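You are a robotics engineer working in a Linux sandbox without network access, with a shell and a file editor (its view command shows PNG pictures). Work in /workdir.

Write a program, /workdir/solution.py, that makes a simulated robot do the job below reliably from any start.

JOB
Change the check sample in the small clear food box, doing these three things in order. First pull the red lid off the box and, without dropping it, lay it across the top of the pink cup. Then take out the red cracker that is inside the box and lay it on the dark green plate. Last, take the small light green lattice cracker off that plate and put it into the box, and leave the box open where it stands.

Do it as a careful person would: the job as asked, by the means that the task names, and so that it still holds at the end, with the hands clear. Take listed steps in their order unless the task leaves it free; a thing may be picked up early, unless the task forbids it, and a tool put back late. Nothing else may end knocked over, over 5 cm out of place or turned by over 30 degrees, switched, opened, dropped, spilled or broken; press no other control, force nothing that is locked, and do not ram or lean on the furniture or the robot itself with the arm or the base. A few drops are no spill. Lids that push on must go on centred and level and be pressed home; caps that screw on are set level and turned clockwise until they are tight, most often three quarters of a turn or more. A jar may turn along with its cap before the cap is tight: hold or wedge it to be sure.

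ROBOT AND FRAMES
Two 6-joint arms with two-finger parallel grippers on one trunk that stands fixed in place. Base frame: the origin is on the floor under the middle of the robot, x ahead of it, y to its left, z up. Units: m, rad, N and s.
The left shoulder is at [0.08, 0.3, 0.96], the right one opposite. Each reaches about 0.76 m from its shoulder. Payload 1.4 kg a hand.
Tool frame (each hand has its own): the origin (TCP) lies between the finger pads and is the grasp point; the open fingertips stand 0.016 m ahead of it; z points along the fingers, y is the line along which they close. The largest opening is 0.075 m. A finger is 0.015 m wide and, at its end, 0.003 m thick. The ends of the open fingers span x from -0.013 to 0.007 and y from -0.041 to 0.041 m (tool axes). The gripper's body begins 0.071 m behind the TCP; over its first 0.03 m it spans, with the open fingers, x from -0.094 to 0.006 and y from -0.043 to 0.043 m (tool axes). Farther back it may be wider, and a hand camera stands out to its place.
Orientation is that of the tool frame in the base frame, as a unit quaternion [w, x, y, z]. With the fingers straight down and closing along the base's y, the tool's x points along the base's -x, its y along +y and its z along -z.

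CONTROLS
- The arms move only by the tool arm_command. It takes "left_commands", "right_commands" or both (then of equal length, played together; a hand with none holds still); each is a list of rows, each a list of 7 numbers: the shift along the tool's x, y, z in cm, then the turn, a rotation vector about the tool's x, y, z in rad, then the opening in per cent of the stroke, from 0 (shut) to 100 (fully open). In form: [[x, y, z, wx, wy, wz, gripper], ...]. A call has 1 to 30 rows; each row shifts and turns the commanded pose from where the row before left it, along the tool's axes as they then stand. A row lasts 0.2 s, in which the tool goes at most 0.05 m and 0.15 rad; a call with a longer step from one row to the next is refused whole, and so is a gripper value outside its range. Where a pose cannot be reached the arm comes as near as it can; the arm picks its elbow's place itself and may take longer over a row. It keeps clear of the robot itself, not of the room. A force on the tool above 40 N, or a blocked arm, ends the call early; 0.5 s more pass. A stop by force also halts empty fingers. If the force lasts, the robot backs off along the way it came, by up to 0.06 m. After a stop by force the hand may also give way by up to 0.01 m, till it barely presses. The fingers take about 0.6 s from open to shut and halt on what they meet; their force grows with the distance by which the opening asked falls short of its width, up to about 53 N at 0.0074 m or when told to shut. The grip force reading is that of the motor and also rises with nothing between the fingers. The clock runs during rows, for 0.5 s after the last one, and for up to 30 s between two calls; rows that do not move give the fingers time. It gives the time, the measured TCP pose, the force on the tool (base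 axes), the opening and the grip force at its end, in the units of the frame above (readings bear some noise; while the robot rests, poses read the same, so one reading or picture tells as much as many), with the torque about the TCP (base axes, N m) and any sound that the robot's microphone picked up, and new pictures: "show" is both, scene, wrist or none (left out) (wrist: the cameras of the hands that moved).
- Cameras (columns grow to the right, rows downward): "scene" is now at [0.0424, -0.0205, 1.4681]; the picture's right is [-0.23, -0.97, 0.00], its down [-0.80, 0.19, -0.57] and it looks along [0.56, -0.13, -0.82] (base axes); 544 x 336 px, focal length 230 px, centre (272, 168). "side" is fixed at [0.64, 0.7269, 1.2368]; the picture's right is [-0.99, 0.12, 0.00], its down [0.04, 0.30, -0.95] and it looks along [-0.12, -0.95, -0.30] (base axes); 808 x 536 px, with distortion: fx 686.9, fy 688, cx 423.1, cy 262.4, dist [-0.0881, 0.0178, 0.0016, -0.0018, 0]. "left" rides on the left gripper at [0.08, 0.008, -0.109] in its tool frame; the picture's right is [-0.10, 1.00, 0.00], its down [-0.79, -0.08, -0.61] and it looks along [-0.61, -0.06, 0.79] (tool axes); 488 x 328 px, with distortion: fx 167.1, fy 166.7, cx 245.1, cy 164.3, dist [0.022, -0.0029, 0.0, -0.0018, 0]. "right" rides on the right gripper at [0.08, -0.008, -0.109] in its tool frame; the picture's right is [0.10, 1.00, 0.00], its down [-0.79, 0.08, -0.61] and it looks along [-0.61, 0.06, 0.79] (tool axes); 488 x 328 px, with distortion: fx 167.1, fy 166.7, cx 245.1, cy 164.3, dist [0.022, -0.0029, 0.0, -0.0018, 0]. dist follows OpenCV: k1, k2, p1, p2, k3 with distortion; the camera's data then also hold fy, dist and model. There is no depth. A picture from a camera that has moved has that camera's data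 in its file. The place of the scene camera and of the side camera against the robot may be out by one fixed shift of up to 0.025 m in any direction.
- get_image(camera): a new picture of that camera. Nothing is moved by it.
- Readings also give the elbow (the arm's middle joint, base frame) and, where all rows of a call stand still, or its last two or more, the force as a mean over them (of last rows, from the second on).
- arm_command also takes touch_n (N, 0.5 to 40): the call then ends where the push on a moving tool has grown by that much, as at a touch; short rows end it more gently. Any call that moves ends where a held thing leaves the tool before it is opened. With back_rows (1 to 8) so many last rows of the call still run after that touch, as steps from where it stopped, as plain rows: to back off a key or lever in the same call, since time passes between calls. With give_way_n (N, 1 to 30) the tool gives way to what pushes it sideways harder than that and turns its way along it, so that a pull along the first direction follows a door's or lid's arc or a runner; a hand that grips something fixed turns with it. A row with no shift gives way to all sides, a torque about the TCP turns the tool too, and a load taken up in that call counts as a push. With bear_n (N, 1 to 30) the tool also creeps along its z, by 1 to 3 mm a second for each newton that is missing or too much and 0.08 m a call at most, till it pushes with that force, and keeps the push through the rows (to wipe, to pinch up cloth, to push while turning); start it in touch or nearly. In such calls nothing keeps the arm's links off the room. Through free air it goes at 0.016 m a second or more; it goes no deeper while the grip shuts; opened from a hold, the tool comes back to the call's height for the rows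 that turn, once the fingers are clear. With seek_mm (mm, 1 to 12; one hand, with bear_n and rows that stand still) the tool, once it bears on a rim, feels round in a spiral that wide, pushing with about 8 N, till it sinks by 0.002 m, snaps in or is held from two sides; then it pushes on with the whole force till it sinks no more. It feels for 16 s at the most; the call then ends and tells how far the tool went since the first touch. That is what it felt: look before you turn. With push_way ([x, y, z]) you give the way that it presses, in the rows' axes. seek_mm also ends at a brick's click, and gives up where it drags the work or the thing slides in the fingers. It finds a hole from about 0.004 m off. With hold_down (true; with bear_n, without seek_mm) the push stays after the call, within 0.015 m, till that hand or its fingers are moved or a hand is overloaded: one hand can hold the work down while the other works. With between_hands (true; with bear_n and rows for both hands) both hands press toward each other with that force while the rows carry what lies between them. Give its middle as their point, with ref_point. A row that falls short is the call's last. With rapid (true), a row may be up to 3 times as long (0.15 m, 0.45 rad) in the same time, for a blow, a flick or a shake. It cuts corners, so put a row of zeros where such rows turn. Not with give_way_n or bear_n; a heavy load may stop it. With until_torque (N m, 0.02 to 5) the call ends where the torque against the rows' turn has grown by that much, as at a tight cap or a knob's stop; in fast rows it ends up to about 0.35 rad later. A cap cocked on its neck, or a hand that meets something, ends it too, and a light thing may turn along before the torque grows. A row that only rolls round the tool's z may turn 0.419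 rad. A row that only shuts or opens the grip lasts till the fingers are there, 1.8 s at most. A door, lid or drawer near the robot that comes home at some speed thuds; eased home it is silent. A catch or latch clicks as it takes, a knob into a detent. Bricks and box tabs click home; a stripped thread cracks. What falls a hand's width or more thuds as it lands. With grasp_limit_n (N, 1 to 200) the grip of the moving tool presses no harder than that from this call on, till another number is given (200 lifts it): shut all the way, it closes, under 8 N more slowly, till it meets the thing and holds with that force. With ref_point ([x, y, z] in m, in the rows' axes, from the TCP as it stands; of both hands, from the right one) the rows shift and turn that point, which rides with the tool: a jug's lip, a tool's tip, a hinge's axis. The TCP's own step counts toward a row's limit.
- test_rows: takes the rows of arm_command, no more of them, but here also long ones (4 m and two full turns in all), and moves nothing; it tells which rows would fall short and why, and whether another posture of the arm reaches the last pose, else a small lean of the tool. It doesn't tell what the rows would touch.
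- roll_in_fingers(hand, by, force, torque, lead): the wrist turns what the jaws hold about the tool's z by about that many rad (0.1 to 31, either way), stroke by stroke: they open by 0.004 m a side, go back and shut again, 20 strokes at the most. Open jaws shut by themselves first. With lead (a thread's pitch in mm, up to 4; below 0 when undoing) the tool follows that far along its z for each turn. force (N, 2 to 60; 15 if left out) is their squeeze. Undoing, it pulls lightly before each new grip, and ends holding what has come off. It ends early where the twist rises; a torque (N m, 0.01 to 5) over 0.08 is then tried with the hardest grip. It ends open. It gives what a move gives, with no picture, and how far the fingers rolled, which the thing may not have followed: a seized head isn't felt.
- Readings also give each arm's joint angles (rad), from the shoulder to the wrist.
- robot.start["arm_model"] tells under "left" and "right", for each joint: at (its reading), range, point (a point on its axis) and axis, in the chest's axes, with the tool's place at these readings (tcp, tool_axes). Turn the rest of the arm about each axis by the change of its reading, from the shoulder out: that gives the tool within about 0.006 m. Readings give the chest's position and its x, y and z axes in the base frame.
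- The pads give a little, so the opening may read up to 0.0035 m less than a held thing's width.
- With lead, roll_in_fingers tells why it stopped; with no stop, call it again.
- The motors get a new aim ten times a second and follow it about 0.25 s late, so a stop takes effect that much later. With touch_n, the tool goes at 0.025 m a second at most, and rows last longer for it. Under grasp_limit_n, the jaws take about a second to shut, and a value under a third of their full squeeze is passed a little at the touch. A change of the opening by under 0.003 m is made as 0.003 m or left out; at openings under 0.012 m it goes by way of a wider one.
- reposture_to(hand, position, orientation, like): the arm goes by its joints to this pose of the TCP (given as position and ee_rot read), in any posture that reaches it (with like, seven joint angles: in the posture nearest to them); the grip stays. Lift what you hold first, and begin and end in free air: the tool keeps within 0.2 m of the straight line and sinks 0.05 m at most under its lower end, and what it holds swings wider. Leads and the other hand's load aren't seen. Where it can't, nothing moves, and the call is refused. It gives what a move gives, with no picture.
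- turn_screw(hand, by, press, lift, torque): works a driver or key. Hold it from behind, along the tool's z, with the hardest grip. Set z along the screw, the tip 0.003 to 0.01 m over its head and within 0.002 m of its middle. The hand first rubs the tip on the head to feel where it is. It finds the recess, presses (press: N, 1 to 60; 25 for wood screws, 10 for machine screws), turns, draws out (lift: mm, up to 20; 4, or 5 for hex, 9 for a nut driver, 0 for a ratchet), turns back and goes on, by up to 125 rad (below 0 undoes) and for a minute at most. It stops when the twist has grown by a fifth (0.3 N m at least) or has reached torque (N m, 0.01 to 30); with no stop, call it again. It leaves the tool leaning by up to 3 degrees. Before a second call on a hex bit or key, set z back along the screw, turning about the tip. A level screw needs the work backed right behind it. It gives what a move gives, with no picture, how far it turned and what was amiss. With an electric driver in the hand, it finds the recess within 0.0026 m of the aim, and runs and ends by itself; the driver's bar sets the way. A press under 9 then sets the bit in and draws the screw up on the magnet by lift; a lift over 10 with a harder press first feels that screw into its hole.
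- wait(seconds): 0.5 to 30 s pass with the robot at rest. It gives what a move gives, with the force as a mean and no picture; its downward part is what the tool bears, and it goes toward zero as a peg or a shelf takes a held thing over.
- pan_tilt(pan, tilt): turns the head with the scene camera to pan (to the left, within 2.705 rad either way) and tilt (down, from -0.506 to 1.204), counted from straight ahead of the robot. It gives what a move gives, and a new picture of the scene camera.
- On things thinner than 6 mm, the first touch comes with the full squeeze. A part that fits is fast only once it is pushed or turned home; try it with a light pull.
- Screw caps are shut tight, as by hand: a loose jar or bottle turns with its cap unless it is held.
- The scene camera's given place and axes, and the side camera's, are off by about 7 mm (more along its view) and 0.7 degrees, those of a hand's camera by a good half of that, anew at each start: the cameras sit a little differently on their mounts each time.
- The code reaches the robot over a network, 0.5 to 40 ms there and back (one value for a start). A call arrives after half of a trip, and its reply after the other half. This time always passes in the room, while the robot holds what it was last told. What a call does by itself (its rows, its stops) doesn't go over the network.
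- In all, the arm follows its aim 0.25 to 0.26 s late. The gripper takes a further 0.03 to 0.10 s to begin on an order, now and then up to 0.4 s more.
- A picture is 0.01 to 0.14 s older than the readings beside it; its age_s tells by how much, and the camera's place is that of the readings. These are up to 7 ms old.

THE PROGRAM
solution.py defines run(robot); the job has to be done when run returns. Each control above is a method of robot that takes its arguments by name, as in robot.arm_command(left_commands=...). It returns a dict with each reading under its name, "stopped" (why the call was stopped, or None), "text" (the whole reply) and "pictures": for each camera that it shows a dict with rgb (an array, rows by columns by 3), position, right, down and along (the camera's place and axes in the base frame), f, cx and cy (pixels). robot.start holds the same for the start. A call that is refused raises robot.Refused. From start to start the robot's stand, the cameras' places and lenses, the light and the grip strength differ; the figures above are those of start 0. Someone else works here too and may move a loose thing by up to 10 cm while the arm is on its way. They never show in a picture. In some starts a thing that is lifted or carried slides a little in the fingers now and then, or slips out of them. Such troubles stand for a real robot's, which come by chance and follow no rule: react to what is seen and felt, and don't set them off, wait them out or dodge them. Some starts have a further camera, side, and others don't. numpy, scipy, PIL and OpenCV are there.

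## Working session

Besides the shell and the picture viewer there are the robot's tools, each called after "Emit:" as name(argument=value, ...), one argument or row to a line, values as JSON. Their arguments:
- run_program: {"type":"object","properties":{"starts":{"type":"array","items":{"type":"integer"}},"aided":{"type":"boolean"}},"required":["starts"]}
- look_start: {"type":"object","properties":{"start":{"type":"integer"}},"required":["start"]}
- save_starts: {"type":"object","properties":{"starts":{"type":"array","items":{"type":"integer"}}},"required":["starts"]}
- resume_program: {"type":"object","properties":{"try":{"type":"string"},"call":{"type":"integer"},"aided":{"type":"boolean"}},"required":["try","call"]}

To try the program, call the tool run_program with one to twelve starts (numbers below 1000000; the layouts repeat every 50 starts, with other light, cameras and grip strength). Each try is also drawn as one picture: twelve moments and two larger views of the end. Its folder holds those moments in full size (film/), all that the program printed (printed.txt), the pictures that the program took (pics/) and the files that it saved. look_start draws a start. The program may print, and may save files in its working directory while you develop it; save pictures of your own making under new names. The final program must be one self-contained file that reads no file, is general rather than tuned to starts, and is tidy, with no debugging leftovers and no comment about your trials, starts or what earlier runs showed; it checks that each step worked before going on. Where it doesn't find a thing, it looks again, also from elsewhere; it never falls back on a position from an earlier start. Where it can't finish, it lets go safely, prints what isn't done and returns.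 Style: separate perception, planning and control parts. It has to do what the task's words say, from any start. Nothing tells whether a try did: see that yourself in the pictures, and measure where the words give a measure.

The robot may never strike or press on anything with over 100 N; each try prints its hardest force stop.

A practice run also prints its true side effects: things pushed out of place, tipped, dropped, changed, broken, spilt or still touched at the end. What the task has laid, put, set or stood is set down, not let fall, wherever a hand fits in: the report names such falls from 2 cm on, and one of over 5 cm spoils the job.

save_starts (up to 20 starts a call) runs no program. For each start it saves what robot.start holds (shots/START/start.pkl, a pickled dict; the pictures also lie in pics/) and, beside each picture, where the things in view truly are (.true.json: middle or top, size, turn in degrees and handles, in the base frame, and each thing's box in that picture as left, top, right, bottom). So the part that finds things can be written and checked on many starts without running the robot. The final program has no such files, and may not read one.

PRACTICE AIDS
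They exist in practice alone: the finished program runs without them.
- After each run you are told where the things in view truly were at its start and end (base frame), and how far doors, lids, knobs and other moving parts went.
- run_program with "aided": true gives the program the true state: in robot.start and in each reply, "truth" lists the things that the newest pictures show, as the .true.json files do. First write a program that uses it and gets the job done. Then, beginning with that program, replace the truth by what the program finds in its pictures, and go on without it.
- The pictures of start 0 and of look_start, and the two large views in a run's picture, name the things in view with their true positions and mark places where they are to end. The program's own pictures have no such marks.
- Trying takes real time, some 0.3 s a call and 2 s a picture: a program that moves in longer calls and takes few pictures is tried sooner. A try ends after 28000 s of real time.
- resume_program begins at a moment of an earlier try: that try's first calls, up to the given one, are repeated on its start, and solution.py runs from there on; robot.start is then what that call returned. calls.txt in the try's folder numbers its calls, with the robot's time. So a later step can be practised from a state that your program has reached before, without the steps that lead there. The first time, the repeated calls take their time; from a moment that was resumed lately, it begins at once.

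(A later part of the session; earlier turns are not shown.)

View /workdir/runs/055_start108/film.png

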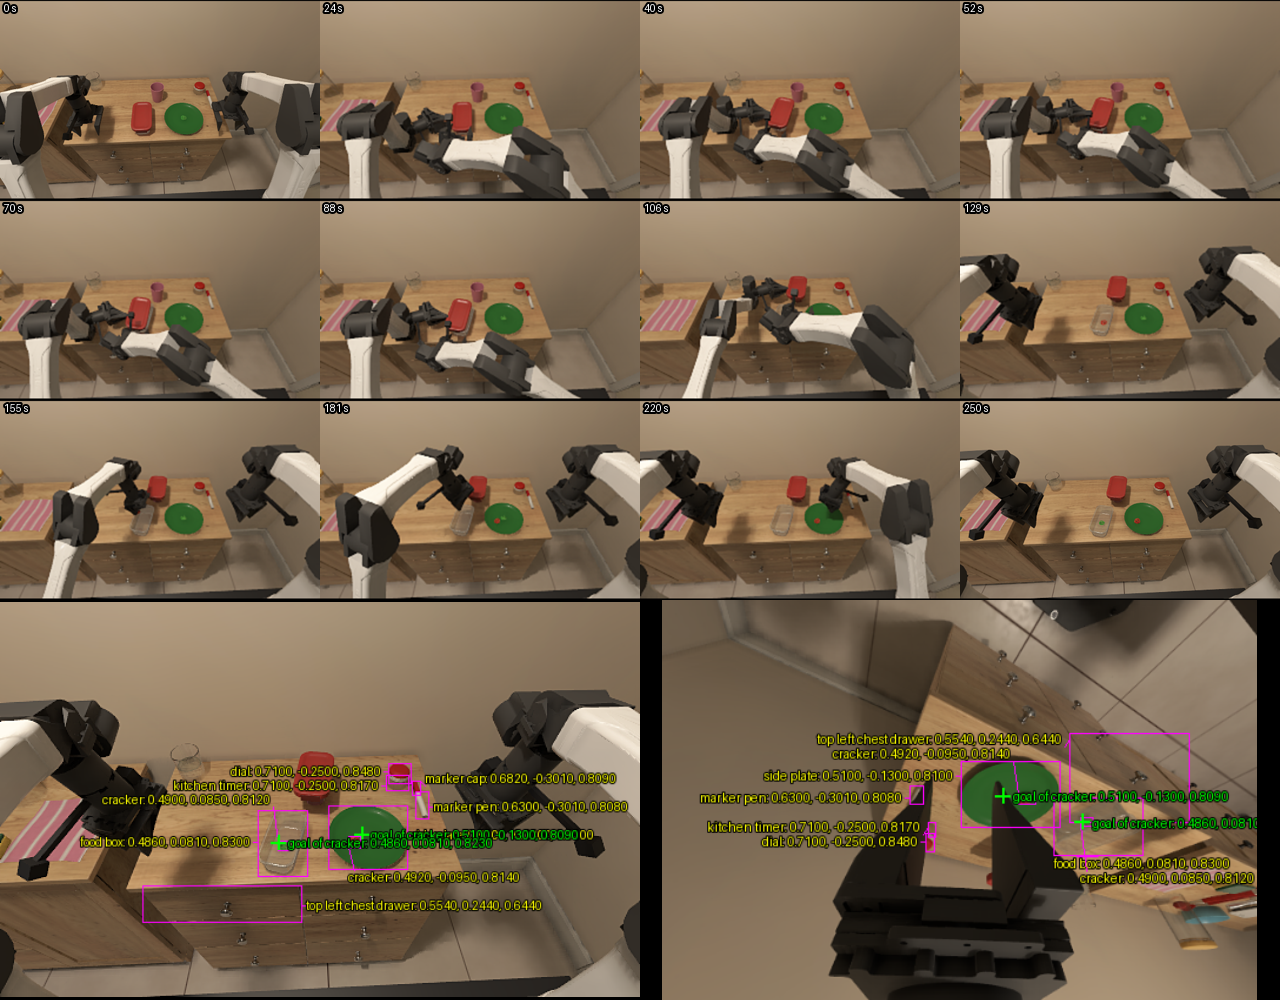

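```bash
cd /workdir; ls; wc -l src/*; cat dev.sh; cat src/a_geometry.py
```

```text
__pycache__
dev.sh
exp
mk.sh
pics
runs
shots
solution.py
src
start0
tools
view
  181 src/a_geometry.py
  358 src/b_perception.py
  193 src/c_planning.py
  149 src/d_control.py
  430 src/e_job.py
   93 src/z_dev.py
 1404 total
#!/bin/sh
# dev.sh RESUME UNTIL PEEK [extra file]
cd /workdir; cat src/[a-e]_*.py src/z_dev.py $4 > solution.py
echo "RESUME=${1:-None}; UNTIL='${2:-}'; PEEK=${3:-1}" >> solution.py
python3 -m py_compile solution.py
"""Change the check sample in the clear food box.

The box is too light to stay down when its lid is pulled, and only its very bottom is narrow
enough for the jaws. So the left hand lifts it a little by the edge of the lid, the right hand
takes it by the bottom, and the two pull. The left hand lays the lid on the cup; the right hand
sets the box back and exchanges the crackers.

Parts: geometry, shapes, perception, planning, control, and the steps of the job.
Lengths are in metres; angles are in degrees unless they belong to joints or rotation vectors.
"""
from itertools import chain, product

import cv2
import numpy as np
from scipy.ndimage import map_coordinates
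from scipy.optimize import least_squares
from scipy.spatial.transform import Rotation


class Trouble(Exception):
    """A step of the job could not be done."""


def require(condition, trouble):
    if not condition:
        raise Trouble(trouble)


# ------------------------------------------------------------------------------------ geometry

X, Y, UP = np.eye(3)


def rotation(vector):
    return Rotation.from_rotvec(vector).as_matrix()


def rotation_vector(matrix):
    return Rotation.from_matrix(matrix).as_rotvec()


def about(axis, degrees):
    return rotation(np.asarray(axis) * np.radians(degrees))


def length(vector):
    return float(np.linalg.norm(vector))


class Pose:
    """A place p and axes R. pose @ other chains poses or carries points out of the pose's frame."""

    def __init__(self, p=(0, 0, 0), R=np.eye(3)):
        self.p, self.R = np.array(p, float), np.array(R, float)

    def __matmul__(self, other):
        if isinstance(other, Pose):
            return Pose(self @ other.p, self.R @ other.R)
        return np.asarray(other, float) @ self.R.T + self.p

    def inverse(self):
        return Pose(-self.R.T @ self.p, self.R.T)

    def shifted(self, shift):
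        return Pose(self.p + shift, self.R)

    def turned(self, turn, pivot=None):
        pivot = self.p if pivot is None else pivot
        return Pose(pivot + turn @ (self.p - pivot), turn @ self.R)

    def nudged(self, step, pivot=None):
        """Turned by the rotation vector step[3:] about the pivot, then shifted by step[:3]."""
        return self.turned(rotation(step[3:]), pivot).shifted(step[:3])

    def step_to(self, other):
        return np.r_[other.p - self.p, rotation_vector(other.R @ self.R.T)]

    @property
    def yaw(self):
        return float(np.degrees(np.arctan2(self.R[1, 0], self.R[0, 0])))

    @property
    def lean(self):
        return float(np.degrees(np.arccos(min(1.0, self.R[2, 2]))))


def upright(place, yaw=0.0):
    return Pose(place, about(UP, yaw))


def tool_axes(heading, dip, roll=0.0):
    """Fingers toward the heading and dipped below level; at roll 0 the camera is underneath."""
    level = np.array([-UP, Y, X]).T
    return about(UP, heading) @ about(Y, dip) @ about(X, roll) @ level


# -------------------------------------------------------------------------------------- shapes

LID_MIDDLE, LID_CEILING = 0.0595, 0.0615   # its rim and its inside, over the bottom of the shut box
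BOX_HEIGHT, BOX_FLOOR = 0.061, 0.004
PLATE_RADIUS = 0.1
CUP_RADIUS, CUP_HEIGHT = 0.0363, 0.1
CRACKER_MIDDLE = 0.009                     # over what it lies on
STROKE = 0.075
FINGERTIP = np.array([0.0065, 0, 0.016])   # between the fingers' ends, on the camera's side
FINGERTIP_HEEL = np.array([-0.006, 0, 0.014])   # and on the other side


def ring(radius, z, count=32):
    angle = np.arange(count) * 2 * np.pi / count
    return np.c_[radius * np.cos(angle), radius * np.sin(angle), np.full(count, z)]


def rounded(half_length, half_width, radius, z):
    points = []
    for quarter, (sx, sy) in enumerate([(1, 1), (-1, 1), (-1, -1), (1, -1)]):
        for angle in (quarter + np.arange(4) / 3) * np.pi / 2:
            points.append([sx * (half_length - radius) + radius * np.cos(angle),
                           sy * (half_width - radius) + radius * np.sin(angle), z])
    return np.array(points)


def block(xs, ys, zs):
    return np.array([[x, y, z] for x in xs for y in ys for z in zs])


class Thing:
    """A coloured solid made of convex parts. Its covers hide its outline but add none."""

    def __init__(self, name, colour, parts, covers=(), round_=True):
        self.name, self.colour, self.round = name, colour, round_
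        self.parts, self.covers = parts, list(covers)
        self.pose = None


def make_lid():
    """The lid, with its origin where the middle of the shut box's bottom is."""
    body = np.vstack([rounded(0.0825, 0.0485, 0.025, 0.0515), rounded(0.0825, 0.0485, 0.025, 0.0665),
                      rounded(0.0815, 0.0475, 0.024, 0.0675)])
    flaps = [block((side * 0.082, side * 0.0845), (-0.027, 0.027), (0.0415, 0.0645))
             for side in (1, -1)]
    return Thing("red lid", "red", [body] + flaps, round_=False)


def make_box():
    walls = np.vstack([rounded(0.072, 0.037, 0.02, 0.001), rounded(0.076, 0.041, 0.021, 0.054)])
    flange = np.vstack([rounded(0.081, 0.045, 0.024, z) for z in (0.054, BOX_HEIGHT)])
    return Thing("clear box", "clear", [walls, flange], round_=False)


def make_cup():
    return Thing("pink cup", "pink", [np.vstack([ring(CUP_RADIUS, CUP_HEIGHT), ring(0.028, 0.002)])])


def make_plate():
    return Thing("green plate", "green", [np.vstack([ring(PLATE_RADIUS, 0.02, 48), ring(0.05, 0)])])


FINGER_CUTS = [(0.0140, -0.006, 0.0015), (0.0110, -0.008, 0.0025), (-0.013, -0.027, 0.0058),
               (-0.060, -0.080, 0.028)]    # z along the finger, x of its sloped edge, thickness


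def make_fingers(opening):
    def piece(cuts, side):
        return np.vstack([block((FINGERTIP[0], x), (side * opening / 2, side * (opening / 2 + t)), (z,))
                          for z, x, t in cuts])
    return Thing("fingers", "black", [piece(FINGER_CUTS[:3], side) for side in (-1, 1)],
                 covers=[piece(FINGER_CUTS[2:], side) for side in (-1, 1)])


def hand_points(opening):
    """Points on the edges of the fingers, the gripper's body and the camera, in tool axes."""
    cuts = np.array(FINGER_CUTS)[::-1].T
    z = np.linspace(cuts[0, 0], cuts[0, -1], 38)
    slope, thickness = np.interp(z, cuts[0], cuts[1]), np.interp(z, cuts[0], cuts[2])
    fingers = [np.c_[x, side * (opening / 2 + t), z] for side in (1, -1)
               for x, t in ((np.full_like(z, FINGERTIP[0]), thickness), (slope, 0.4 * thickness))]
    body = block(np.linspace(-0.094, 0.006, 11), np.linspace(-0.05, 0.05, 11), (-0.071, -0.086, -0.101))
    camera = block((0.065, 0.095), (-0.02, 0.02), (-0.095, -0.125))
    return np.vstack(fingers + [body, camera])
```

```bash
cd /workdir; cat src/b_perception.py
```

```text
# ---------------------------------------------------------------------------------- perception

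def leeway(xy=0.0, z=0.0, lean=0.0, yaw=0.0):
    """How far a pose is expected to be off, as spreads of its six parts."""
    return np.r_[xy, xy, z, np.radians([lean, lean, yaw])]


FIXED = leeway()


class View:
    """A picture, the pose of its camera, and for each colour how much a pixel speaks for it."""

    def __init__(self, picture):
        u, _, v = np.linalg.svd(np.c_[picture["right"], picture["down"], picture["along"]])
        self.pose = Pose(picture["position"], u @ v)
        self.focal = np.array([picture["f"], picture.get("fy", picture["f"])])
        self.centre = np.array([picture["cx"], picture["cy"]]) - 0.5
        self.distortion = np.array(picture.get("dist", np.zeros(5)), float)
        self.rgb = picture["rgb"].astype(np.float32)
        self.smooth = cv2.GaussianBlur(self.rgb, (0, 0), 0.7) + 4
        warm = np.log(self.smooth[..., 0] / self.smooth[..., 1])
        blue = np.log(self.smooth[..., 2] / self.smooth[..., 1])
        value = self.smooth.max(2)
        tint = warm + 0.8 * blue     # alike for wood, walls and greys, whatever the light
        plain = (abs(tint) < 0.3) & (value > 40) & (value < 240)
        self.tint = tint - (np.median(tint[plain]) if plain.any() else 0)
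        depth = warm - 1.8 * blue
        red, green = (self.tint > 0.5) & (depth > 0.85), self.tint < -0.55
        hand = (value < 66) & (np.ptp(self.smooth, axis=2) < 22) & (abs(self.tint) < 0.3)
        evidence = {"red": red, "pink": (self.tint > 0.28) & (depth < 0.8), "green": green,
                    "black": -1.8 * np.log(value),
                    "clear": 6 * (blue - warm)}      # clear plastic pales the wood behind it
        hidden = {"red": hand, "pink": hand | red, "green": hand | red, "black": np.zeros_like(hand),
                  "clear": hand | (abs(self.tint) > 0.2)}
        self.evidence = {colour: image.astype(np.float32) for colour, image in evidence.items()}
        self.hidden = {colour: image.astype(np.float32) for colour, image in hidden.items()}

    def project(self, points):
        """Pixels of points that are given in the camera's frame."""
        depth = np.maximum(points[..., 2], 1e-3)
        x, y = points[..., 0] / depth, points[..., 1] / depth
        k1, k2, p1, p2, _ = self.distortion
        r2 = np.minimum(x * x + y * y, 5)
        bend = 1 + k1 * r2 + k2 * r2 * r2
        return np.stack([x * bend + 2 * p1 * x * y + p2 * (r2 + 2 * x * x),
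                         y * bend + 2 * p2 * x * y + p1 * (r2 + 2 * y * y)], -1) * self.focal + self.centre

    def on_level(self, pixels, height):
        """Where the rays through the pixels meet a level plane."""
        flat = (np.asarray(pixels, float).reshape(-1, 1, 2) - self.centre) / self.focal
        flat = cv2.undistortPoints(flat, np.eye(3), self.distortion)[:, 0]
        rays = np.c_[flat, np.ones(len(flat))] @ self.pose.R.T
        return self.pose.p + rays * ((height - self.pose.p[2]) / np.minimum(rays[:, 2:], -1e-3))

    def shows(self, pixels):
        return np.all((pixels > 1) & (pixels < np.array(self.rgb.shape[1::-1]) - 2), -1)

    def blobs(self, mask, least):
        """The pixels of each connected patch of a mask, largest first."""
        count, labels, stats, _ = cv2.connectedComponentsWithStats(mask.astype(np.uint8))
        order = sorted(range(1, count), key=lambda k: -stats[k, cv2.CC_STAT_AREA])
        return [np.argwhere(labels == k)[:, ::-1] for k in order if stats[k, cv2.CC_STAT_AREA] >= least]


def sample(image, pixels):
    return map_coordinates(image, [pixels[..., 1], pixels[..., 0]], order=1, mode="nearest")


def outline(view, camera, thing, pose, spacing=2.5):
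    """Points of a thing (in its own frame) on its silhouette, their pixels and outward normals."""
    seen_from = camera.inverse() @ pose
    flat = lambda points: (100 * points[:, :2] / points[:, 2:]).astype(np.float32)
    solids = [solid[(seen_from @ solid)[:, 2] > 0.015] for solid in thing.parts + thing.covers]
    loops = {k: solid[cv2.convexHull(flat(seen_from @ solid), returnPoints=False).ravel()]
             for k, solid in enumerate(solids) if len(solid) > 3}
    points, ways = [np.zeros((0, 3))], [np.zeros((0, 3))]
    for k in range(len(thing.parts)):
        if k not in loops:
            continue
        loop = np.vstack([loops[k], loops[k][:1]])
        corners = view.project(seen_from @ loop)
        lengths = np.linalg.norm(np.diff(np.clip(corners, -50, 650), axis=0), axis=1) + 1e-6
        if len(solids[k]) < len(thing.parts[k]):      # the edge along which it was cut off is none of its own
            depth = (seen_from @ loop)[:, 2]
            lengths[np.maximum(depth[1:], depth[:-1]) < 0.05] = 1e-6
        run = np.r_[0, np.cumsum(lengths)]
        at = np.arange(0.5, run[-1], max(spacing, run[-1] / 200))
        edge = np.searchsorted(run, at) - 1
        way = loop[edge + 1] - loop[edge]
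        here = loop[edge] + way * ((at - run[edge]) / lengths[edge])[:, None]
        others = [flat(seen_from @ other) for m, other in loops.items() if m != k]
        bare = [all(cv2.pointPolygonTest(other, tuple(spot), True) < -0.5 for other in others)
                for spot in flat(seen_from @ here).tolist()]
        points.append(here[bare])
        ways.append(way[bare])
    points, ways = np.vstack(points), np.vstack(ways)
    pixels = view.project(seen_from @ points)
    along = view.project(seen_from @ (points + 1e-3 * ways)) - pixels
    along /= np.linalg.norm(along, axis=1, keepdims=True) + 1e-12
    return points, pixels, np.c_[along[:, 1], -along[:, 0]]


def in_sight(view, colour, pixels, margin):
    """Which points of an outline are in the picture, with nothing in front on either side."""
    hidden = view.hidden[colour]
    return view.shows(pixels) & (sample(hidden, pixels - margin) + sample(hidden, pixels + margin) < 0.5)


def find_edges(view, colour, pixels, normals, reach):
    """How far along each normal the colour ends; NaN where it doesn't, or where that is hidden."""
    offsets = np.arange(-reach - 3, reach + 3.1, 0.5)
    lines = pixels[:, None] + offsets[:, None] * normals[:, None]
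    evidence = sample(view.evidence[colour], lines)
    fall = np.zeros_like(evidence)
    for k in (1, 2, 3):
        fall[:, 6:-6] += (evidence[:, 6 - k:-6 - k] - evidence[:, 6 + k:k - 6]) / 3
    edge = (fall > (0.3 if colour == "clear" else 0.55)) & (fall >= np.roll(fall, 1, 1)) & (fall >= np.roll(fall, -1, 1))
    shown = view.shows(lines)
    edge &= np.roll(shown, 5, 1) & np.roll(shown, -5, 1) & in_sight(view, colour, lines, 2.5 * normals[:, None])
    nearest = np.clip(np.where(edge, abs(offsets), np.inf).argmin(1), 6, len(offsets) - 7)
    across = lines[np.arange(len(lines))[:, None], nearest[:, None] + np.arange(-5, 6)]
    layers = [view.evidence[colour]] if colour == "clear" else np.moveaxis(view.rgb, 2, 0)
    profile = np.stack([sample(layer, across) for layer in layers], -1)
    outside = profile[:, -2:].mean(1)
    contrast = profile[:, :2].mean(1) - outside
    share = np.einsum("nsc,nc->ns", profile - outside[:, None], contrast) / ((contrast ** 2).sum(1)[:, None] + 1e-6)
    return np.where(edge.any(1), offsets[nearest] - 2.75 + 0.5 * np.clip(share, 0, 1).sum(1), np.nan)


def search(view, thing, pose, radius, step, yaws=(0,), axes=(X, Y)):
    """The pose on a grid round the given one at which the outline parts the colour best.

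    Returns it with the share of the outline that does; hidden parts count little.
    """
    ticks = np.arange(-round(radius / step), round(radius / step) + 1) * step
    shifts = np.array([a * axes[0] + b * axes[1] for a in ticks for b in ticks])
    best = (pose, 0.0)
    for yaw in yaws:
        turned = pose.turned(about(UP, yaw))
        points, _, normals = outline(view, view.pose, thing, turned)
        if len(points) < 8:
            continue
        every = max(1, len(points) // 60)
        points, normals = points[::every], normals[::every]
        seen = view.pose.inverse() @ (turned @ points + shifts[:, None])
        pixels = view.project(seen)
        margin = (1.5 + 0.7 * step * view.focal[0] / np.maximum(seen[..., 2:], 0.03)) * normals
        evidence, visible = view.evidence[thing.colour], in_sight(view, thing.colour, pixels, margin)
        fall = sample(evidence, pixels - margin) - sample(evidence, pixels + margin)
        score = (np.clip(fall, 0, 1) * visible).mean(1) / (0.5 + 0.5 * visible.mean(1))
        rank = score - 0.02 * np.linalg.norm(shifts, axis=1) / radius - 1e-4 * abs(yaw)
        if rank.max() > best[1]:
            best = (turned.shifted(shifts[rank.argmax()]), float(rank.max()))
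    return best


class Guess:
    """A thing in a fit: its expected pose, its leeway, and afterwards how well it was seen."""

    def __init__(self, thing, leeway_, start=None, needed=0.25):
        self.thing, self.leeway, self.needed = thing, leeway_, needed
        self.expected = thing.pose
        self.pose = thing.pose if start is None else start
        self.support = 0.0


def fit(view, guesses, camera_leeway=FIXED, pivot=None, reaches=(12, 6, 3, 2)):
    """Moves the camera and the things till their outlines lie on the picture's edges.

    Returns the camera's correction, as a step about the pivot.
    """
    spread = np.concatenate([camera_leeway] + [g.leeway for g in guesses])
    free = np.flatnonzero(spread)
    steps = np.concatenate([np.zeros(6)] + [g.expected.step_to(g.pose) for g in guesses])

    def poses(steps):
        return view.pose.nudged(steps[:6], pivot), [g.expected.nudged(s) for g, s in
                                                    zip(guesses, steps[6:].reshape(-1, 6))]

    def misfits(steps):
        camera, placed = poses(steps)
        return [((view.project(camera.inverse() @ pose @ points) - pixels) * normals).sum(1)
                for pose, (points, pixels, normals, _) in zip(placed, marks)]

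    for reach in reaches:
        camera, placed = poses(steps)
        marks = []
        for guess, pose in zip(guesses, placed):
            points, pixels, normals = outline(view, camera, guess.thing, pose)
            offsets = find_edges(view, guess.thing.colour, pixels, normals, reach)
            found = np.isfinite(offsets)
            marks.append((points[found], (pixels + offsets[:, None] * normals)[found], normals[found],
                          max(25, in_sight(view, guess.thing.colour, pixels, 2.5 * normals).sum())))
        for _ in range(4):
            misfit = np.concatenate(misfits(steps))
            slopes = np.stack([np.concatenate(misfits(steps + 1e-5 * unit)) - misfit
                               for unit in np.eye(len(steps))[free]], 1) / 1e-5
            weighted = slopes.T / (1 + (misfit / max(0.5, reach / 4)) ** 2)
            strain = np.where(free < 6, 0, steps[free] / spread[free])
            prior = 2 / spread[free] ** 2 / (1 + (strain / 2) ** 2)
            steps[free] -= np.linalg.solve(weighted @ slopes + np.diag(prior),
                                           weighted @ misfit + prior * steps[free])
    for guess, pose, misfit, mark in zip(guesses, poses(steps)[1], misfits(steps), marks):
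        guess.pose, guess.support = pose, float((abs(misfit) < 1.2).sum() / mark[3])
    view.pose = view.pose.nudged(steps[:6], pivot)
    return steps[:6]


def find_own_fingers(view, opening):
    """For a view in tool axes: how far the fingers lie from their due place, and how well seen."""
    fingers = make_fingers(opening)
    fingers.pose = Pose()
    start, _ = search(view, fingers, fingers.pose, 0.012, 0.0015, axes=view.pose.R.T[:2])
    guess = Guess(fingers, leeway(xy=0.006, z=0.006), start)
    fit(view, [guess], reaches=(4, 3, 2))
    return guess.pose.p, guess.support


def find_other_fingers(view, tool, opening, radius):
    """The shift that puts the other hand's fingers where they are seen at the lid, or None."""
    fingers = make_fingers(opening)
    fingers.pose = tool
    start, _ = search(view, fingers, tool, radius, 0.0015)
    guess = Guess(fingers, leeway(xy=radius, z=0.002), start)
    fit(view, [guess], reaches=(4, 3, 2))
    return guess.pose.p - tool.p if guess.support > 0.5 else None


def survey(view, lid, cup, plate):
    """Finds the three things and the height of their table in a picture from the head."""
    patches = view.blobs(view.evidence["green"] > 0, 300)
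    if not patches:
        return False
    below = view.pose.p[2] - 1
    rim = view.on_level(patches[0], below)[:, :2].astype(np.float32)
    table = view.pose.p[2] - PLATE_RADIUS / cv2.minEnclosingCircle(rim)[1] - 0.02
    guesses = []
    for thing in (plate, lid, cup):
        middle = thing.parts[0][:, 2].mean()
        best = (None, 0.0)
        for patch in view.blobs(view.evidence[thing.colour] > 0, 60)[:5]:
            place = view.on_level(patch.mean(0), table + middle)[0] - middle * UP
            if guesses and length(place - guesses[0].pose.p) > 0.5:
                continue
            found = search(view, thing, upright(place), 0.03, 0.006, (0,) if thing.round else range(-90, 90, 10))
            best = max(best, found, key=lambda f: f[1])
        if best[1] < 0.5:
            return False
        thing.pose = best[0]
        guesses.append(Guess(thing, leeway(xy=0.05, yaw=0 if thing.round else 20)))
    rise = fit(view, guesses, leeway(z=0.05), reaches=(6, 3, 2))[:3]
    for guess in guesses:
        guess.thing.pose = guess.pose.shifted(-rise)
    return min(g.support for g in guesses) > 0.45


def disc(size):
    return cv2.getStructuringElement(cv2.MORPH_ELLIPSE, (size, size))


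def cracker_masks(view, colour):
    """Pixels that may belong to the cracker. On the plate, the green one is told by its light bars."""
    if colour == "red":
        return [view.tint > least + 2 / view.smooth.max(2) for least in (0.11, 0.3)]
    light = view.smooth[..., 1] + 10
    bars = light > 1.13 * cv2.morphologyEx(light, cv2.MORPH_OPEN, disc(11))
    return [view.tint < -0.11 - 2 / view.smooth.max(2), bars & (view.tint < -0.3)]


def find_crackers(view, colour, floor_under):
    """The places on the table, the plate or the box's floor where such a cracker is seen to lie."""
    places = []
    for mask in cracker_masks(view, colour):
        mask = cv2.morphologyEx(mask.astype(np.uint8), cv2.MORPH_OPEN, np.ones((2, 2), np.uint8))
        for patch in view.blobs(cv2.morphologyEx(mask, cv2.MORPH_CLOSE, disc(5)), 20):
            if len(patch) > 4000 or not view.shows(patch).all():
                continue
            hull = cv2.convexHull(patch.astype(np.float32))[:, 0] - 0.5
            place = view.on_level(hull.mean(0), floor_under(view.pose.p))[0]
            rim = view.on_level(hull, floor_under(place) + CRACKER_MIDDLE)
            ray = (rim.mean(0) - view.pose.p) / length(rim.mean(0) - view.pose.p)
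            across = np.cross(ray, UP) / length(np.cross(ray, UP))
            along = np.cross(UP, across)
            width, depth = np.ptp(rim @ across), np.ptp(rim @ along) * -ray[2]
            if 0.02 < width < 0.04 and 0.012 < depth < 0.04 and len(patch) > 0.55 * cv2.contourArea(hull):
                middle = sum(axis * ((rim @ axis).min() + (rim @ axis).max()) / 2 for axis in (across, along))
                if all(length(middle[:2] - other[:2]) > 0.02 for other in places):
                    places.append(middle + floor_under(middle) * UP)
    return places


class Room:
    """What is known of the things on the table, kept up to date from the cameras."""

    def __init__(self):
        self.lid, self.box, self.cup, self.plate = make_lid(), make_box(), make_cup(), make_plate()
        self.landmarks = [self.lid, self.plate, self.cup]     # what stands still and can be seen
        self.seen = set()

    @property
    def table(self):
        return self.plate.pose.p[2]

    def in_box(self, place):
        return bool(np.all(abs(self.box.pose.inverse() @ place)[:2] < (0.075, 0.04)))

    def from_plate_middle(self, place):
        return length((place - self.plate.pose.p)[:2])

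    def floor_under(self, place):
        radius = self.from_plate_middle(place)
        if radius < PLATE_RADIUS:
            return self.table + np.interp(radius, (0.02, 0.055, PLATE_RADIUS), (0.006, 0.009, 0.02))
        return self.table + (BOX_FLOOR if self.in_box(place) else 0)

    def update(self, view, camera_leeway, pivot, lid_leeway=None):
        """Fits the camera and the things in view to one another; returns the camera's correction.

        A lid that is being carried takes part with the leeway given for it.
        """
        guesses = [guess for guess in (self.locate(view, thing) for thing in self.landmarks) if guess]
        if lid_leeway is not None:
            start, score = search(view, self.lid, self.lid.pose, 0.032, 0.008, (-8, 0, 8))
            guesses += [Guess(self.lid, lid_leeway, start)] * (score > 0.15)
        step = fit(view, guesses, camera_leeway, pivot) if guesses else None
        self.seen = {guess.thing for guess in guesses if guess.support > guess.needed}
        for guess in guesses:
            if guess.thing in self.seen:
                guess.thing.pose = guess.pose
        return step if self.seen else np.zeros(6)

    @staticmethod
    def locate(view, thing):
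        """A guess at where a thing stands: near its last place, or farther off if it was moved."""
        start, score = search(view, thing, thing.pose, 0.032, 0.008, (0,) if thing.round else (-8, 0, 8))
        if score < 0.7:
            yaws = (0,) if thing.round else range(-40, 41, 10)
            elsewhere, better = search(view, thing, thing.pose, 0.128, 0.008, yaws)
            if better > max(0.55, score + 0.15):
                return Guess(thing, leeway(xy=0.1, yaw=0 if thing.round else 30), elsewhere, 0.6)
        if score > 0.4:
            return Guess(thing, leeway(xy=0.004, yaw=0 if thing.round else 4), start)
        return Guess(thing, FIXED) if score > 0.2 else None

    def take_bearings(self, view, camera_leeway, pivot, things, radius):
        """Fits the camera alone to things whose poses are known; returns its correction or None."""
        first = things[0]
        shift = first.pose.p - search(view, first, first.pose, radius, radius / 6)[0].p if radius else np.zeros(3)
        view.pose = view.pose.shifted(shift)
        guesses = [Guess(thing, FIXED) for thing in things]
        step = fit(view, guesses, camera_leeway, pivot + shift, (16, 10, 6, 4, 3, 2))
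        return step + np.r_[shift, 0, 0, 0] if guesses[0].support > 0.3 else None

    def shift_all(self, shift):
        for thing in self.landmarks:
            thing.pose = thing.pose.shifted(shift)
```

```bash
cd /workdir; cat src/c_planning.py src/d_control.py
```

```text
# ------------------------------------------------------------------------------------ planning

JOINTS = [0, 1, 3, 4, 5, 6]                      # the readings that belong to real joints
STIFFNESS = np.array([80, 80, 80, 10, 10, 10])   # N m per rad
STICTION = np.array([4.5, 10, 6.5, 11, 9, 8]) * 1e-3   # rad that a joint trails its command
LEAST_ELBOW_BEND = 0.55                          # a straighter arm cannot be steered or feel forces


class Linkage:
    """The kinematics of one arm, as its motors read them."""

    def __init__(self, model, chest):
        self.chest = chest
        self.rest = np.array(model["at"])[JOINTS]
        self.low, self.high = np.array(model["range"])[JOINTS].T
        self.low[2] = LEAST_ELBOW_BEND
        self.points = np.array(model["point"])[JOINTS]
        axes = np.array(model["axis"])[JOINTS]
        self.axes = axes / np.linalg.norm(axes, axis=1, keepdims=True)
        self.tool = Pose(model["tcp"], Rotation.from_matrix(np.array(model["tool_axes"]).T).as_matrix())

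    def chain(self, q):
        """The tool's pose and its Jacobian."""
        link, axes, points = self.chest, [], []
        for axis, point, turn in zip(self.axes, self.points, rotation(self.axes * (q - self.rest)[:, None])):
            axes.append(link.R @ axis)
            points.append(link @ point)
            link = link @ Pose(point - turn @ point, turn)
        tool = link @ self.tool
        return tool, np.vstack([np.cross(axes, tool.p - points).T, np.transpose(axes)])

    def pose(self, q):
        return self.chain(q)[0]

    def within(self, q, margin):
        return np.clip(q, self.low + margin, self.high - margin)

    def solve(self, goal, near, margin=0.03):
        """The joint angles that come nearest to the goal, and by how much they miss it."""
        weights = np.array([1, 1, 1, 0.05, 0.05, 0.05])
        result = least_squares(lambda q: weights * goal.step_to(self.pose(q)), self.within(near, margin + 1e-3),
                               lambda q: weights[:, None] * self.chain(q)[1],
                               bounds=(self.low + margin, self.high - margin), max_nfev=40)
        return result.x, length(result.fun)

    def freedom(self, goal, near):
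        """How far the joints stay from their ends at the goal; below zero if it is out of reach."""
        q, miss = self.solve(goal, near, 0.0)
        return min((q - self.low).min(), (self.high - q).min()) - 50 * miss

    def yielding(self, q, force, point):
        """How far the commanded angles must lead for the tool to exert a force at a point of it."""
        tool, jacobian = self.chain(q)
        return jacobian.T @ np.r_[force, np.cross(tool.R @ point, force)] / STIFFNESS


LEVEL_POSTURE = np.array([0, 1.1, 1.6, -1.2, 0.4, 1.5])       # left hand level, jaws one above the other
CAMERA_UP_POSTURE = np.array([1, 0.9, 1.5, 0.6, 2.4, -1.7])   # right hand rolled, its camera on top
HANDOVER_HEIGHT = 0.032
NEAREST_CLASP = 0.415                        # with the box any nearer, the right wrist meets the trunk
CLASP_SPOT = np.array([-0.040, 0, 0.004])    # fingertips on the box, just past its bevelled corners
CRACKER_OPENING = 0.043


def at_fingertips(place, axes):
    return Pose(np.asarray(place) - axes @ FINGERTIP, axes)


def drawn_back(pose, distance):
    return pose.shifted(-distance * pose.R[:, 2])


def pinch_pose(box, heading, dip, gap=0.0, height=0.0):
    """The left hand at the long edge of the lid, its fingertips a gap away from the box's wall."""
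    return box @ at_fingertips([-0.03, 0.041 + gap, LID_MIDDLE + height], tool_axes(heading, dip, -90))


def clasp_pose(box, back=0.0, height=0.0, dip=42):
    """The right hand at the near end of the box, with its jaws on either side of the bottom."""
    return box @ at_fingertips(CLASP_SPOT + [-back, 0, height], tool_axes(0, dip, 180))


def plan_lookout(right, place):
    """A pose from which the right hand, camera on top, overlooks a box at that place."""
    poses = [clasp_pose(upright(place - 0.03 * Y, yaw), 0.055, 0.125, 34) for yaw in range(0, -44, -4)]
    return max(poses, key=lambda pose: min(0.1, right.freedom(pose, CAMERA_UP_POSTURE)))


def plan_clasp(right, home, height):
    """The pose of the box nearest to home, at that height, in which the right hand can hold it."""
    options = [(x, yaw) for x in (0, -0.02, -0.04, -0.07, -0.1) for yaw in range(0, -42, -2)]
    for x, yaw in sorted(options, key=lambda o: -300 * o[0] + abs(o[1])):
        place = np.maximum(home.p + [x, 0, height], [NEAREST_CLASP + 0.3 * height, -np.inf, 0])
        box = upright(place, home.yaw + yaw)
        if right.freedom(clasp_pose(box), CAMERA_UP_POSTURE) > (0.1 if height else 0.04):
            return box
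    raise Trouble("the right hand cannot reach the box")


def plan_pinch(left, box, handover):
    """Heading and dip at the lid: as square and level as the left wrist allows, then and at the handover."""
    def bend(heading):
        q, _ = left.solve(pinch_pose(handover, heading, 0), LEVEL_POSTURE)
        return q[4] if q[3] < 0 else 0
    heading = max(range(-78, -57, 4), key=lambda heading: min(0.22, bend(heading)))
    return heading, max((2, 4, 6), key=lambda dip: min(0, left.freedom(pinch_pose(box, heading, dip), LEVEL_POSTURE)))


def gap_to(thing, points):
    """How far the points stay from the block that bounds a thing; below zero inside it."""
    corners, local = np.vstack(thing.parts), thing.pose.inverse() @ points
    return np.maximum(corners.min(0) - local, local - corners.max(0)).max(1).min()


def gap_to_walls(box, points):
    """How far the points that are inside the open box stay from its flaring walls."""
    x, y, z = abs(box.pose.inverse() @ points).T
    gaps = np.minimum.reduce([0.035 - y, 0.07 - x, (0.083 - x - y) / np.sqrt(2)]) + 0.004 * z / BOX_HEIGHT
    return gaps[z < BOX_HEIGHT + 0.002].min()


def lid_as_hook(reach, height):
    """The lid askew and just over the open box, with its near flap hanging down before the box's end."""
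    return Pose([-reach, 0.011, height]) @ Pose().turned(about(Y, -7), np.array([-0.07, 0, 0.05]))


def lid_on_cup(cup, yaw, height=0.0):
    return upright(cup.p + (CUP_HEIGHT - LID_CEILING + height) * UP, yaw)


def plan_lid_yaw(left, grip, room):
    """The turn of the lid on the cup that the left arm reaches well, with its hand clear of the box."""
    def merit(yaw):
        hand = lid_on_cup(room.cup.pose, yaw) @ grip
        freedom = min(left.freedom(hand.shifted(height * UP), LEVEL_POSTURE) for height in (0, 0.03))
        return min(freedom, 0.12) + 10 * min(gap_to(room.box, hand @ hand_points(0.034)), 0.015) - 2e-4 * abs(yaw)
    return max(range(-30, 61, 5), key=merit)


def down_posture(arm):
    return np.array([0.5 * arm.inward, 0.9, 1.2, 0.9, np.pi / 2 - 0.17 * arm.inward, -0.5 * arm.inward])


def plan_standby(arm, room):
    return at_fingertips([0.36, -0.32 * arm.inward, room.table + 0.2], tool_axes(20 * arm.inward, 80))


def plan_overview(arm, room):
    """The hand high over the box or the plate, whichever is on its side, looking toward the other."""
    near = min(room.box.pose.p, room.plate.pose.p, key=lambda place: place[1] * arm.inward)
    return at_fingertips(near + [-0.03, -0.02 * arm.inward, 0.16], tool_axes(55 * arm.inward, 70))


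def rate_reach(arm, place, room):
    """The best pose of a hand with its fingertips round a place on some floor, and its merit."""
    inside, hand = room.in_box(place), hand_points(CRACKER_OPENING)
    heading = 90 * arm.inward + room.box.pose.yaw if inside else 75 * arm.inward
    turns = (0, -10, -20, 10) if inside else (0, -20, 20, -40, -60)
    asides = (0, 0.004, -0.004, 0.007, -0.007)
    options = []
    for turn, dip, lean, aside in product(turns, range(86, 49, -4), (0, 7, 14), asides):
        toward = heading + turn * arm.inward
        axes = about(about(UP, heading) @ X, -lean * arm.inward) @ tool_axes(toward, dip)
        pose = Pose(place + 0.003 * UP + about(UP, toward) @ X * aside - 0.014 * axes[:, 2], axes)
        points = pose @ hand
        gap = min(gap_to_walls(room.box, points) if inside else gap_to(room.box, points),
                  gap_to(room.lid, points) - 0.005, gap_to(room.cup, points) - 0.005)
        cost = 0.003 * lean + 0.0005 * abs(turn) + 0.002 * abs(dip - 70) + 12 * abs(aside)
        options.append((pose, 25 * min(gap, 0.007) - cost))
    best = (None, -np.inf)
    for pose, merit in sorted(options, key=lambda option: -option[1]):
        if merit < max(best[1], -0.3):
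            break
        freedom = arm.freedom(pose, down_posture(arm))
        if freedom > -0.02:
            best = max(best, (pose, merit + 0.5 * min(0, freedom - 0.2)), key=lambda option: option[1])
    return best


def plan_reach(arm, place, room):
    pose, _ = rate_reach(arm, place, room)
    require(pose is not None, f"the {arm.side} hand cannot get at the place")
    return pose


def plan_spot_on_plate(room, taken, chosen):
    """A place on the plate's floor, away from what lies there and from the cup; best the one chosen before."""
    spots = room.plate.pose.p + np.vstack([ring(0.025, 0, 12), ring(0.045, 0, 12)])
    merit = lambda spot: (min(length((spot - taken)[:2]), 0.045) + 0.3 * min(length(spot - room.cup.pose.p), 0.2)
                          - 0.05 * length(spot - room.box.pose.p) + 0.01 * (length((spot - chosen)[:2]) < 0.01))
    spot = max(spots, key=merit)
    return np.r_[spot[:2], room.floor_under(spot)]

# ------------------------------------------------------------------------------------- control

class Arm:
    """One arm. Goals are given in the room's frame; what its camera sees corrects its readings."""

    def __init__(self, robot, side):
        self.robot, self.side = robot, side
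        self.inward = 1 if side == "right" else -1     # the way to the other arm, along y
        start = robot.start
        self.links = Linkage(start["arm_model"][side], Pose(start["chest position"], np.transpose(start["chest axes"])))
        self.shift, self.twist = np.zeros(3), np.eye(3)
        self.mount_shift, self.mount_support = np.zeros(3), 0.0
        self.last_look = None
        self.read(start)
        self.command = self.sensed
        self.jaws = self.width
        self.view_of(start["pictures"][side])

    def read(self, reply):
        w, *xyz = reply[self.side + "_ee_rot"]
        self.sensed = Pose(reply[self.side + "_position"], Rotation.from_quat([*xyz, w]).as_matrix())
        self.q = np.array(reply[self.side + "_joint angles"])[JOINTS]
        self.width = reply[self.side + "_width"]
        self.force = np.array(reply[self.side + "_contact_force"])

    @property
    def pose(self):
        return Pose(self.sensed.p + self.shift, self.twist @ self.sensed.R)

    def as_read(self, goal):
        return Pose(goal.p - self.shift, self.twist.T @ goal.R)

    def correct(self, step):
        self.shift = self.shift + step[:3]
        self.twist = rotation(step[3:]) @ self.twist

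    def forget(self):
        """In another posture the readings are off in another way."""
        self.shift, self.twist, self.last_look = self.shift / 2, rotation(rotation_vector(self.twist) / 2), None

    def holds(self, openings):
        return self.jaws == 0 and openings[0] < self.width < openings[1]

    def solve(self, goal, near):
        return self.links.solve(self.as_read(goal), near)

    def freedom(self, goal, near):
        return self.links.freedom(self.as_read(goal), near)

    def view_of(self, picture):
        """A view from the hand's camera, whose place on the hand is checked against the fingers."""
        view = View(picture)
        mount = view.pose = self.sensed.inverse() @ view.pose
        if self.mount_support < 0.9 and self.width > STROKE - 0.0005:
            shift, support = find_own_fingers(view, self.width)
            if support > self.mount_support:
                self.mount_shift, self.mount_support = -shift, support
        view.pose = self.pose @ mount.shifted(self.mount_shift)
        return view

    def view(self):
        return self.view_of(self.robot.get_image(camera=self.side)["pictures"][self.side])

    def doubt(self):
        """How far the hand may be from where it is thought to be; it grows as the joints turn."""
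        share = 1.0 if self.last_look is None else min(1.0, 0.25 + length(self.q - self.last_look))
        return share * leeway(xy=0.012, z=0.012, lean=3, yaw=3)

    def aim(self):
        return self.links.solve(self.command, self.q, 0.0)[0]

    def aim_for(self, goal):
        """The commanded angles that bring the joints to the goal against their friction."""
        error = self.solve(goal, self.q)[0] - self.q
        lead, way = self.aim() - self.q, np.sign(error)
        pushing = error + way * np.clip(way * lead, 0.7 * STICTION, 0.03)
        return self.q + np.where(abs(error) > 0.2 * STICTION, pushing, 0.8 * lead)

    def rows_to(self, aim, count):
        """Rows that ease the command to the given angles."""
        start, rows = self.aim(), []
        for share in (1 - np.cos(np.pi * np.arange(1, count + 1) / count)) / 2:
            pose = self.links.pose(start + share * (self.links.within(aim, 0.015) - start))
            step = self.command.inverse() @ pose
            rows.append([*map(float, 100 * step.p), *map(float, rotation_vector(step.R)), self.percent()])
            self.command = pose
        return rows

    def percent(self):
        return float(np.clip(100 * self.jaws / STROKE, 0, 100))

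    def move(self, goal, speed=1.0):
        """Returns whether the move ran to its end; it doesn't where something slips from the fingers."""
        stop = drive({self: self.aim_for(goal)}, speed)["stopped"]
        require(not stop or "left the tool" in stop, f"the {self.side} hand has met something")
        return not stop

    def press(self, shift):
        """Leads the command farther, whether or not the hand can follow."""
        drive({self: self.links.solve(self.command.shifted(shift), self.q)[0]}, 0.3)

    def settle(self, goal, tolerance=0.0015, speed=1.0):
        """Moves to the goal and corrects till the readings agree with it."""
        reachable = self.links.pose(self.solve(goal, self.q)[0])
        for _ in range(7):
            miss = self.sensed.step_to(reachable)
            if length(miss[:3]) < tolerance and length(miss[3:]) < 0.02:
                break
            if not self.move(goal, speed):
                break

    def swing(self, goal, posture):
        """A long move through free air, into the posture nearest to the given one."""
        q, _ = self.links.solve(self.as_read(goal), posture, 0.05)
        for _ in range(2):
            reply = drive({self: q})
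            if not reply["stopped"]:
                return
        raise Trouble(f"the {self.side} arm is held up")

    def set_jaws(self, opening, force=200):
        self.jaws = opening
        rows = [[0, 0, 0, 0, 0, 0, self.percent()]] * 3
        self.read(self.robot.arm_command(**{self.side + "_commands": rows}, grasp_limit_n=force))


def drive(aims, speed=1.0):
    """Takes one or both arms together to the commanded angles given for each."""
    count = 3
    for arm, aim in aims.items():
        start = arm.aim()
        way = [arm.links.pose(start + share * (aim - start)) for share in np.linspace(0, 1, 5)]
        steps = np.array([a.step_to(b) for a, b in zip(way, way[1:])]) * 4
        rows = max(np.linalg.norm(steps[:, :3], axis=1).max() / 0.022, np.linalg.norm(steps[:, 3:], axis=1).max() / 0.085)
        count = max(count, int(np.ceil(rows / speed)))
    commands = {arm.side + "_commands": arm.rows_to(aim, count) for arm, aim in aims.items()}
    robot = next(iter(aims)).robot
    for first in range(0, count, 30):
        reply = robot.arm_command(**{name: rows[first:first + 30] for name, rows in commands.items()})
        cut_short = [arm for arm in aims if reply["stopped"] or arm.side + " hand out of reach" in reply["text"]]
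        for arm in aims:
            arm.read(reply)
            if arm in cut_short:
                arm.command = arm.sensed
        if cut_short:
            break
    return reply
```

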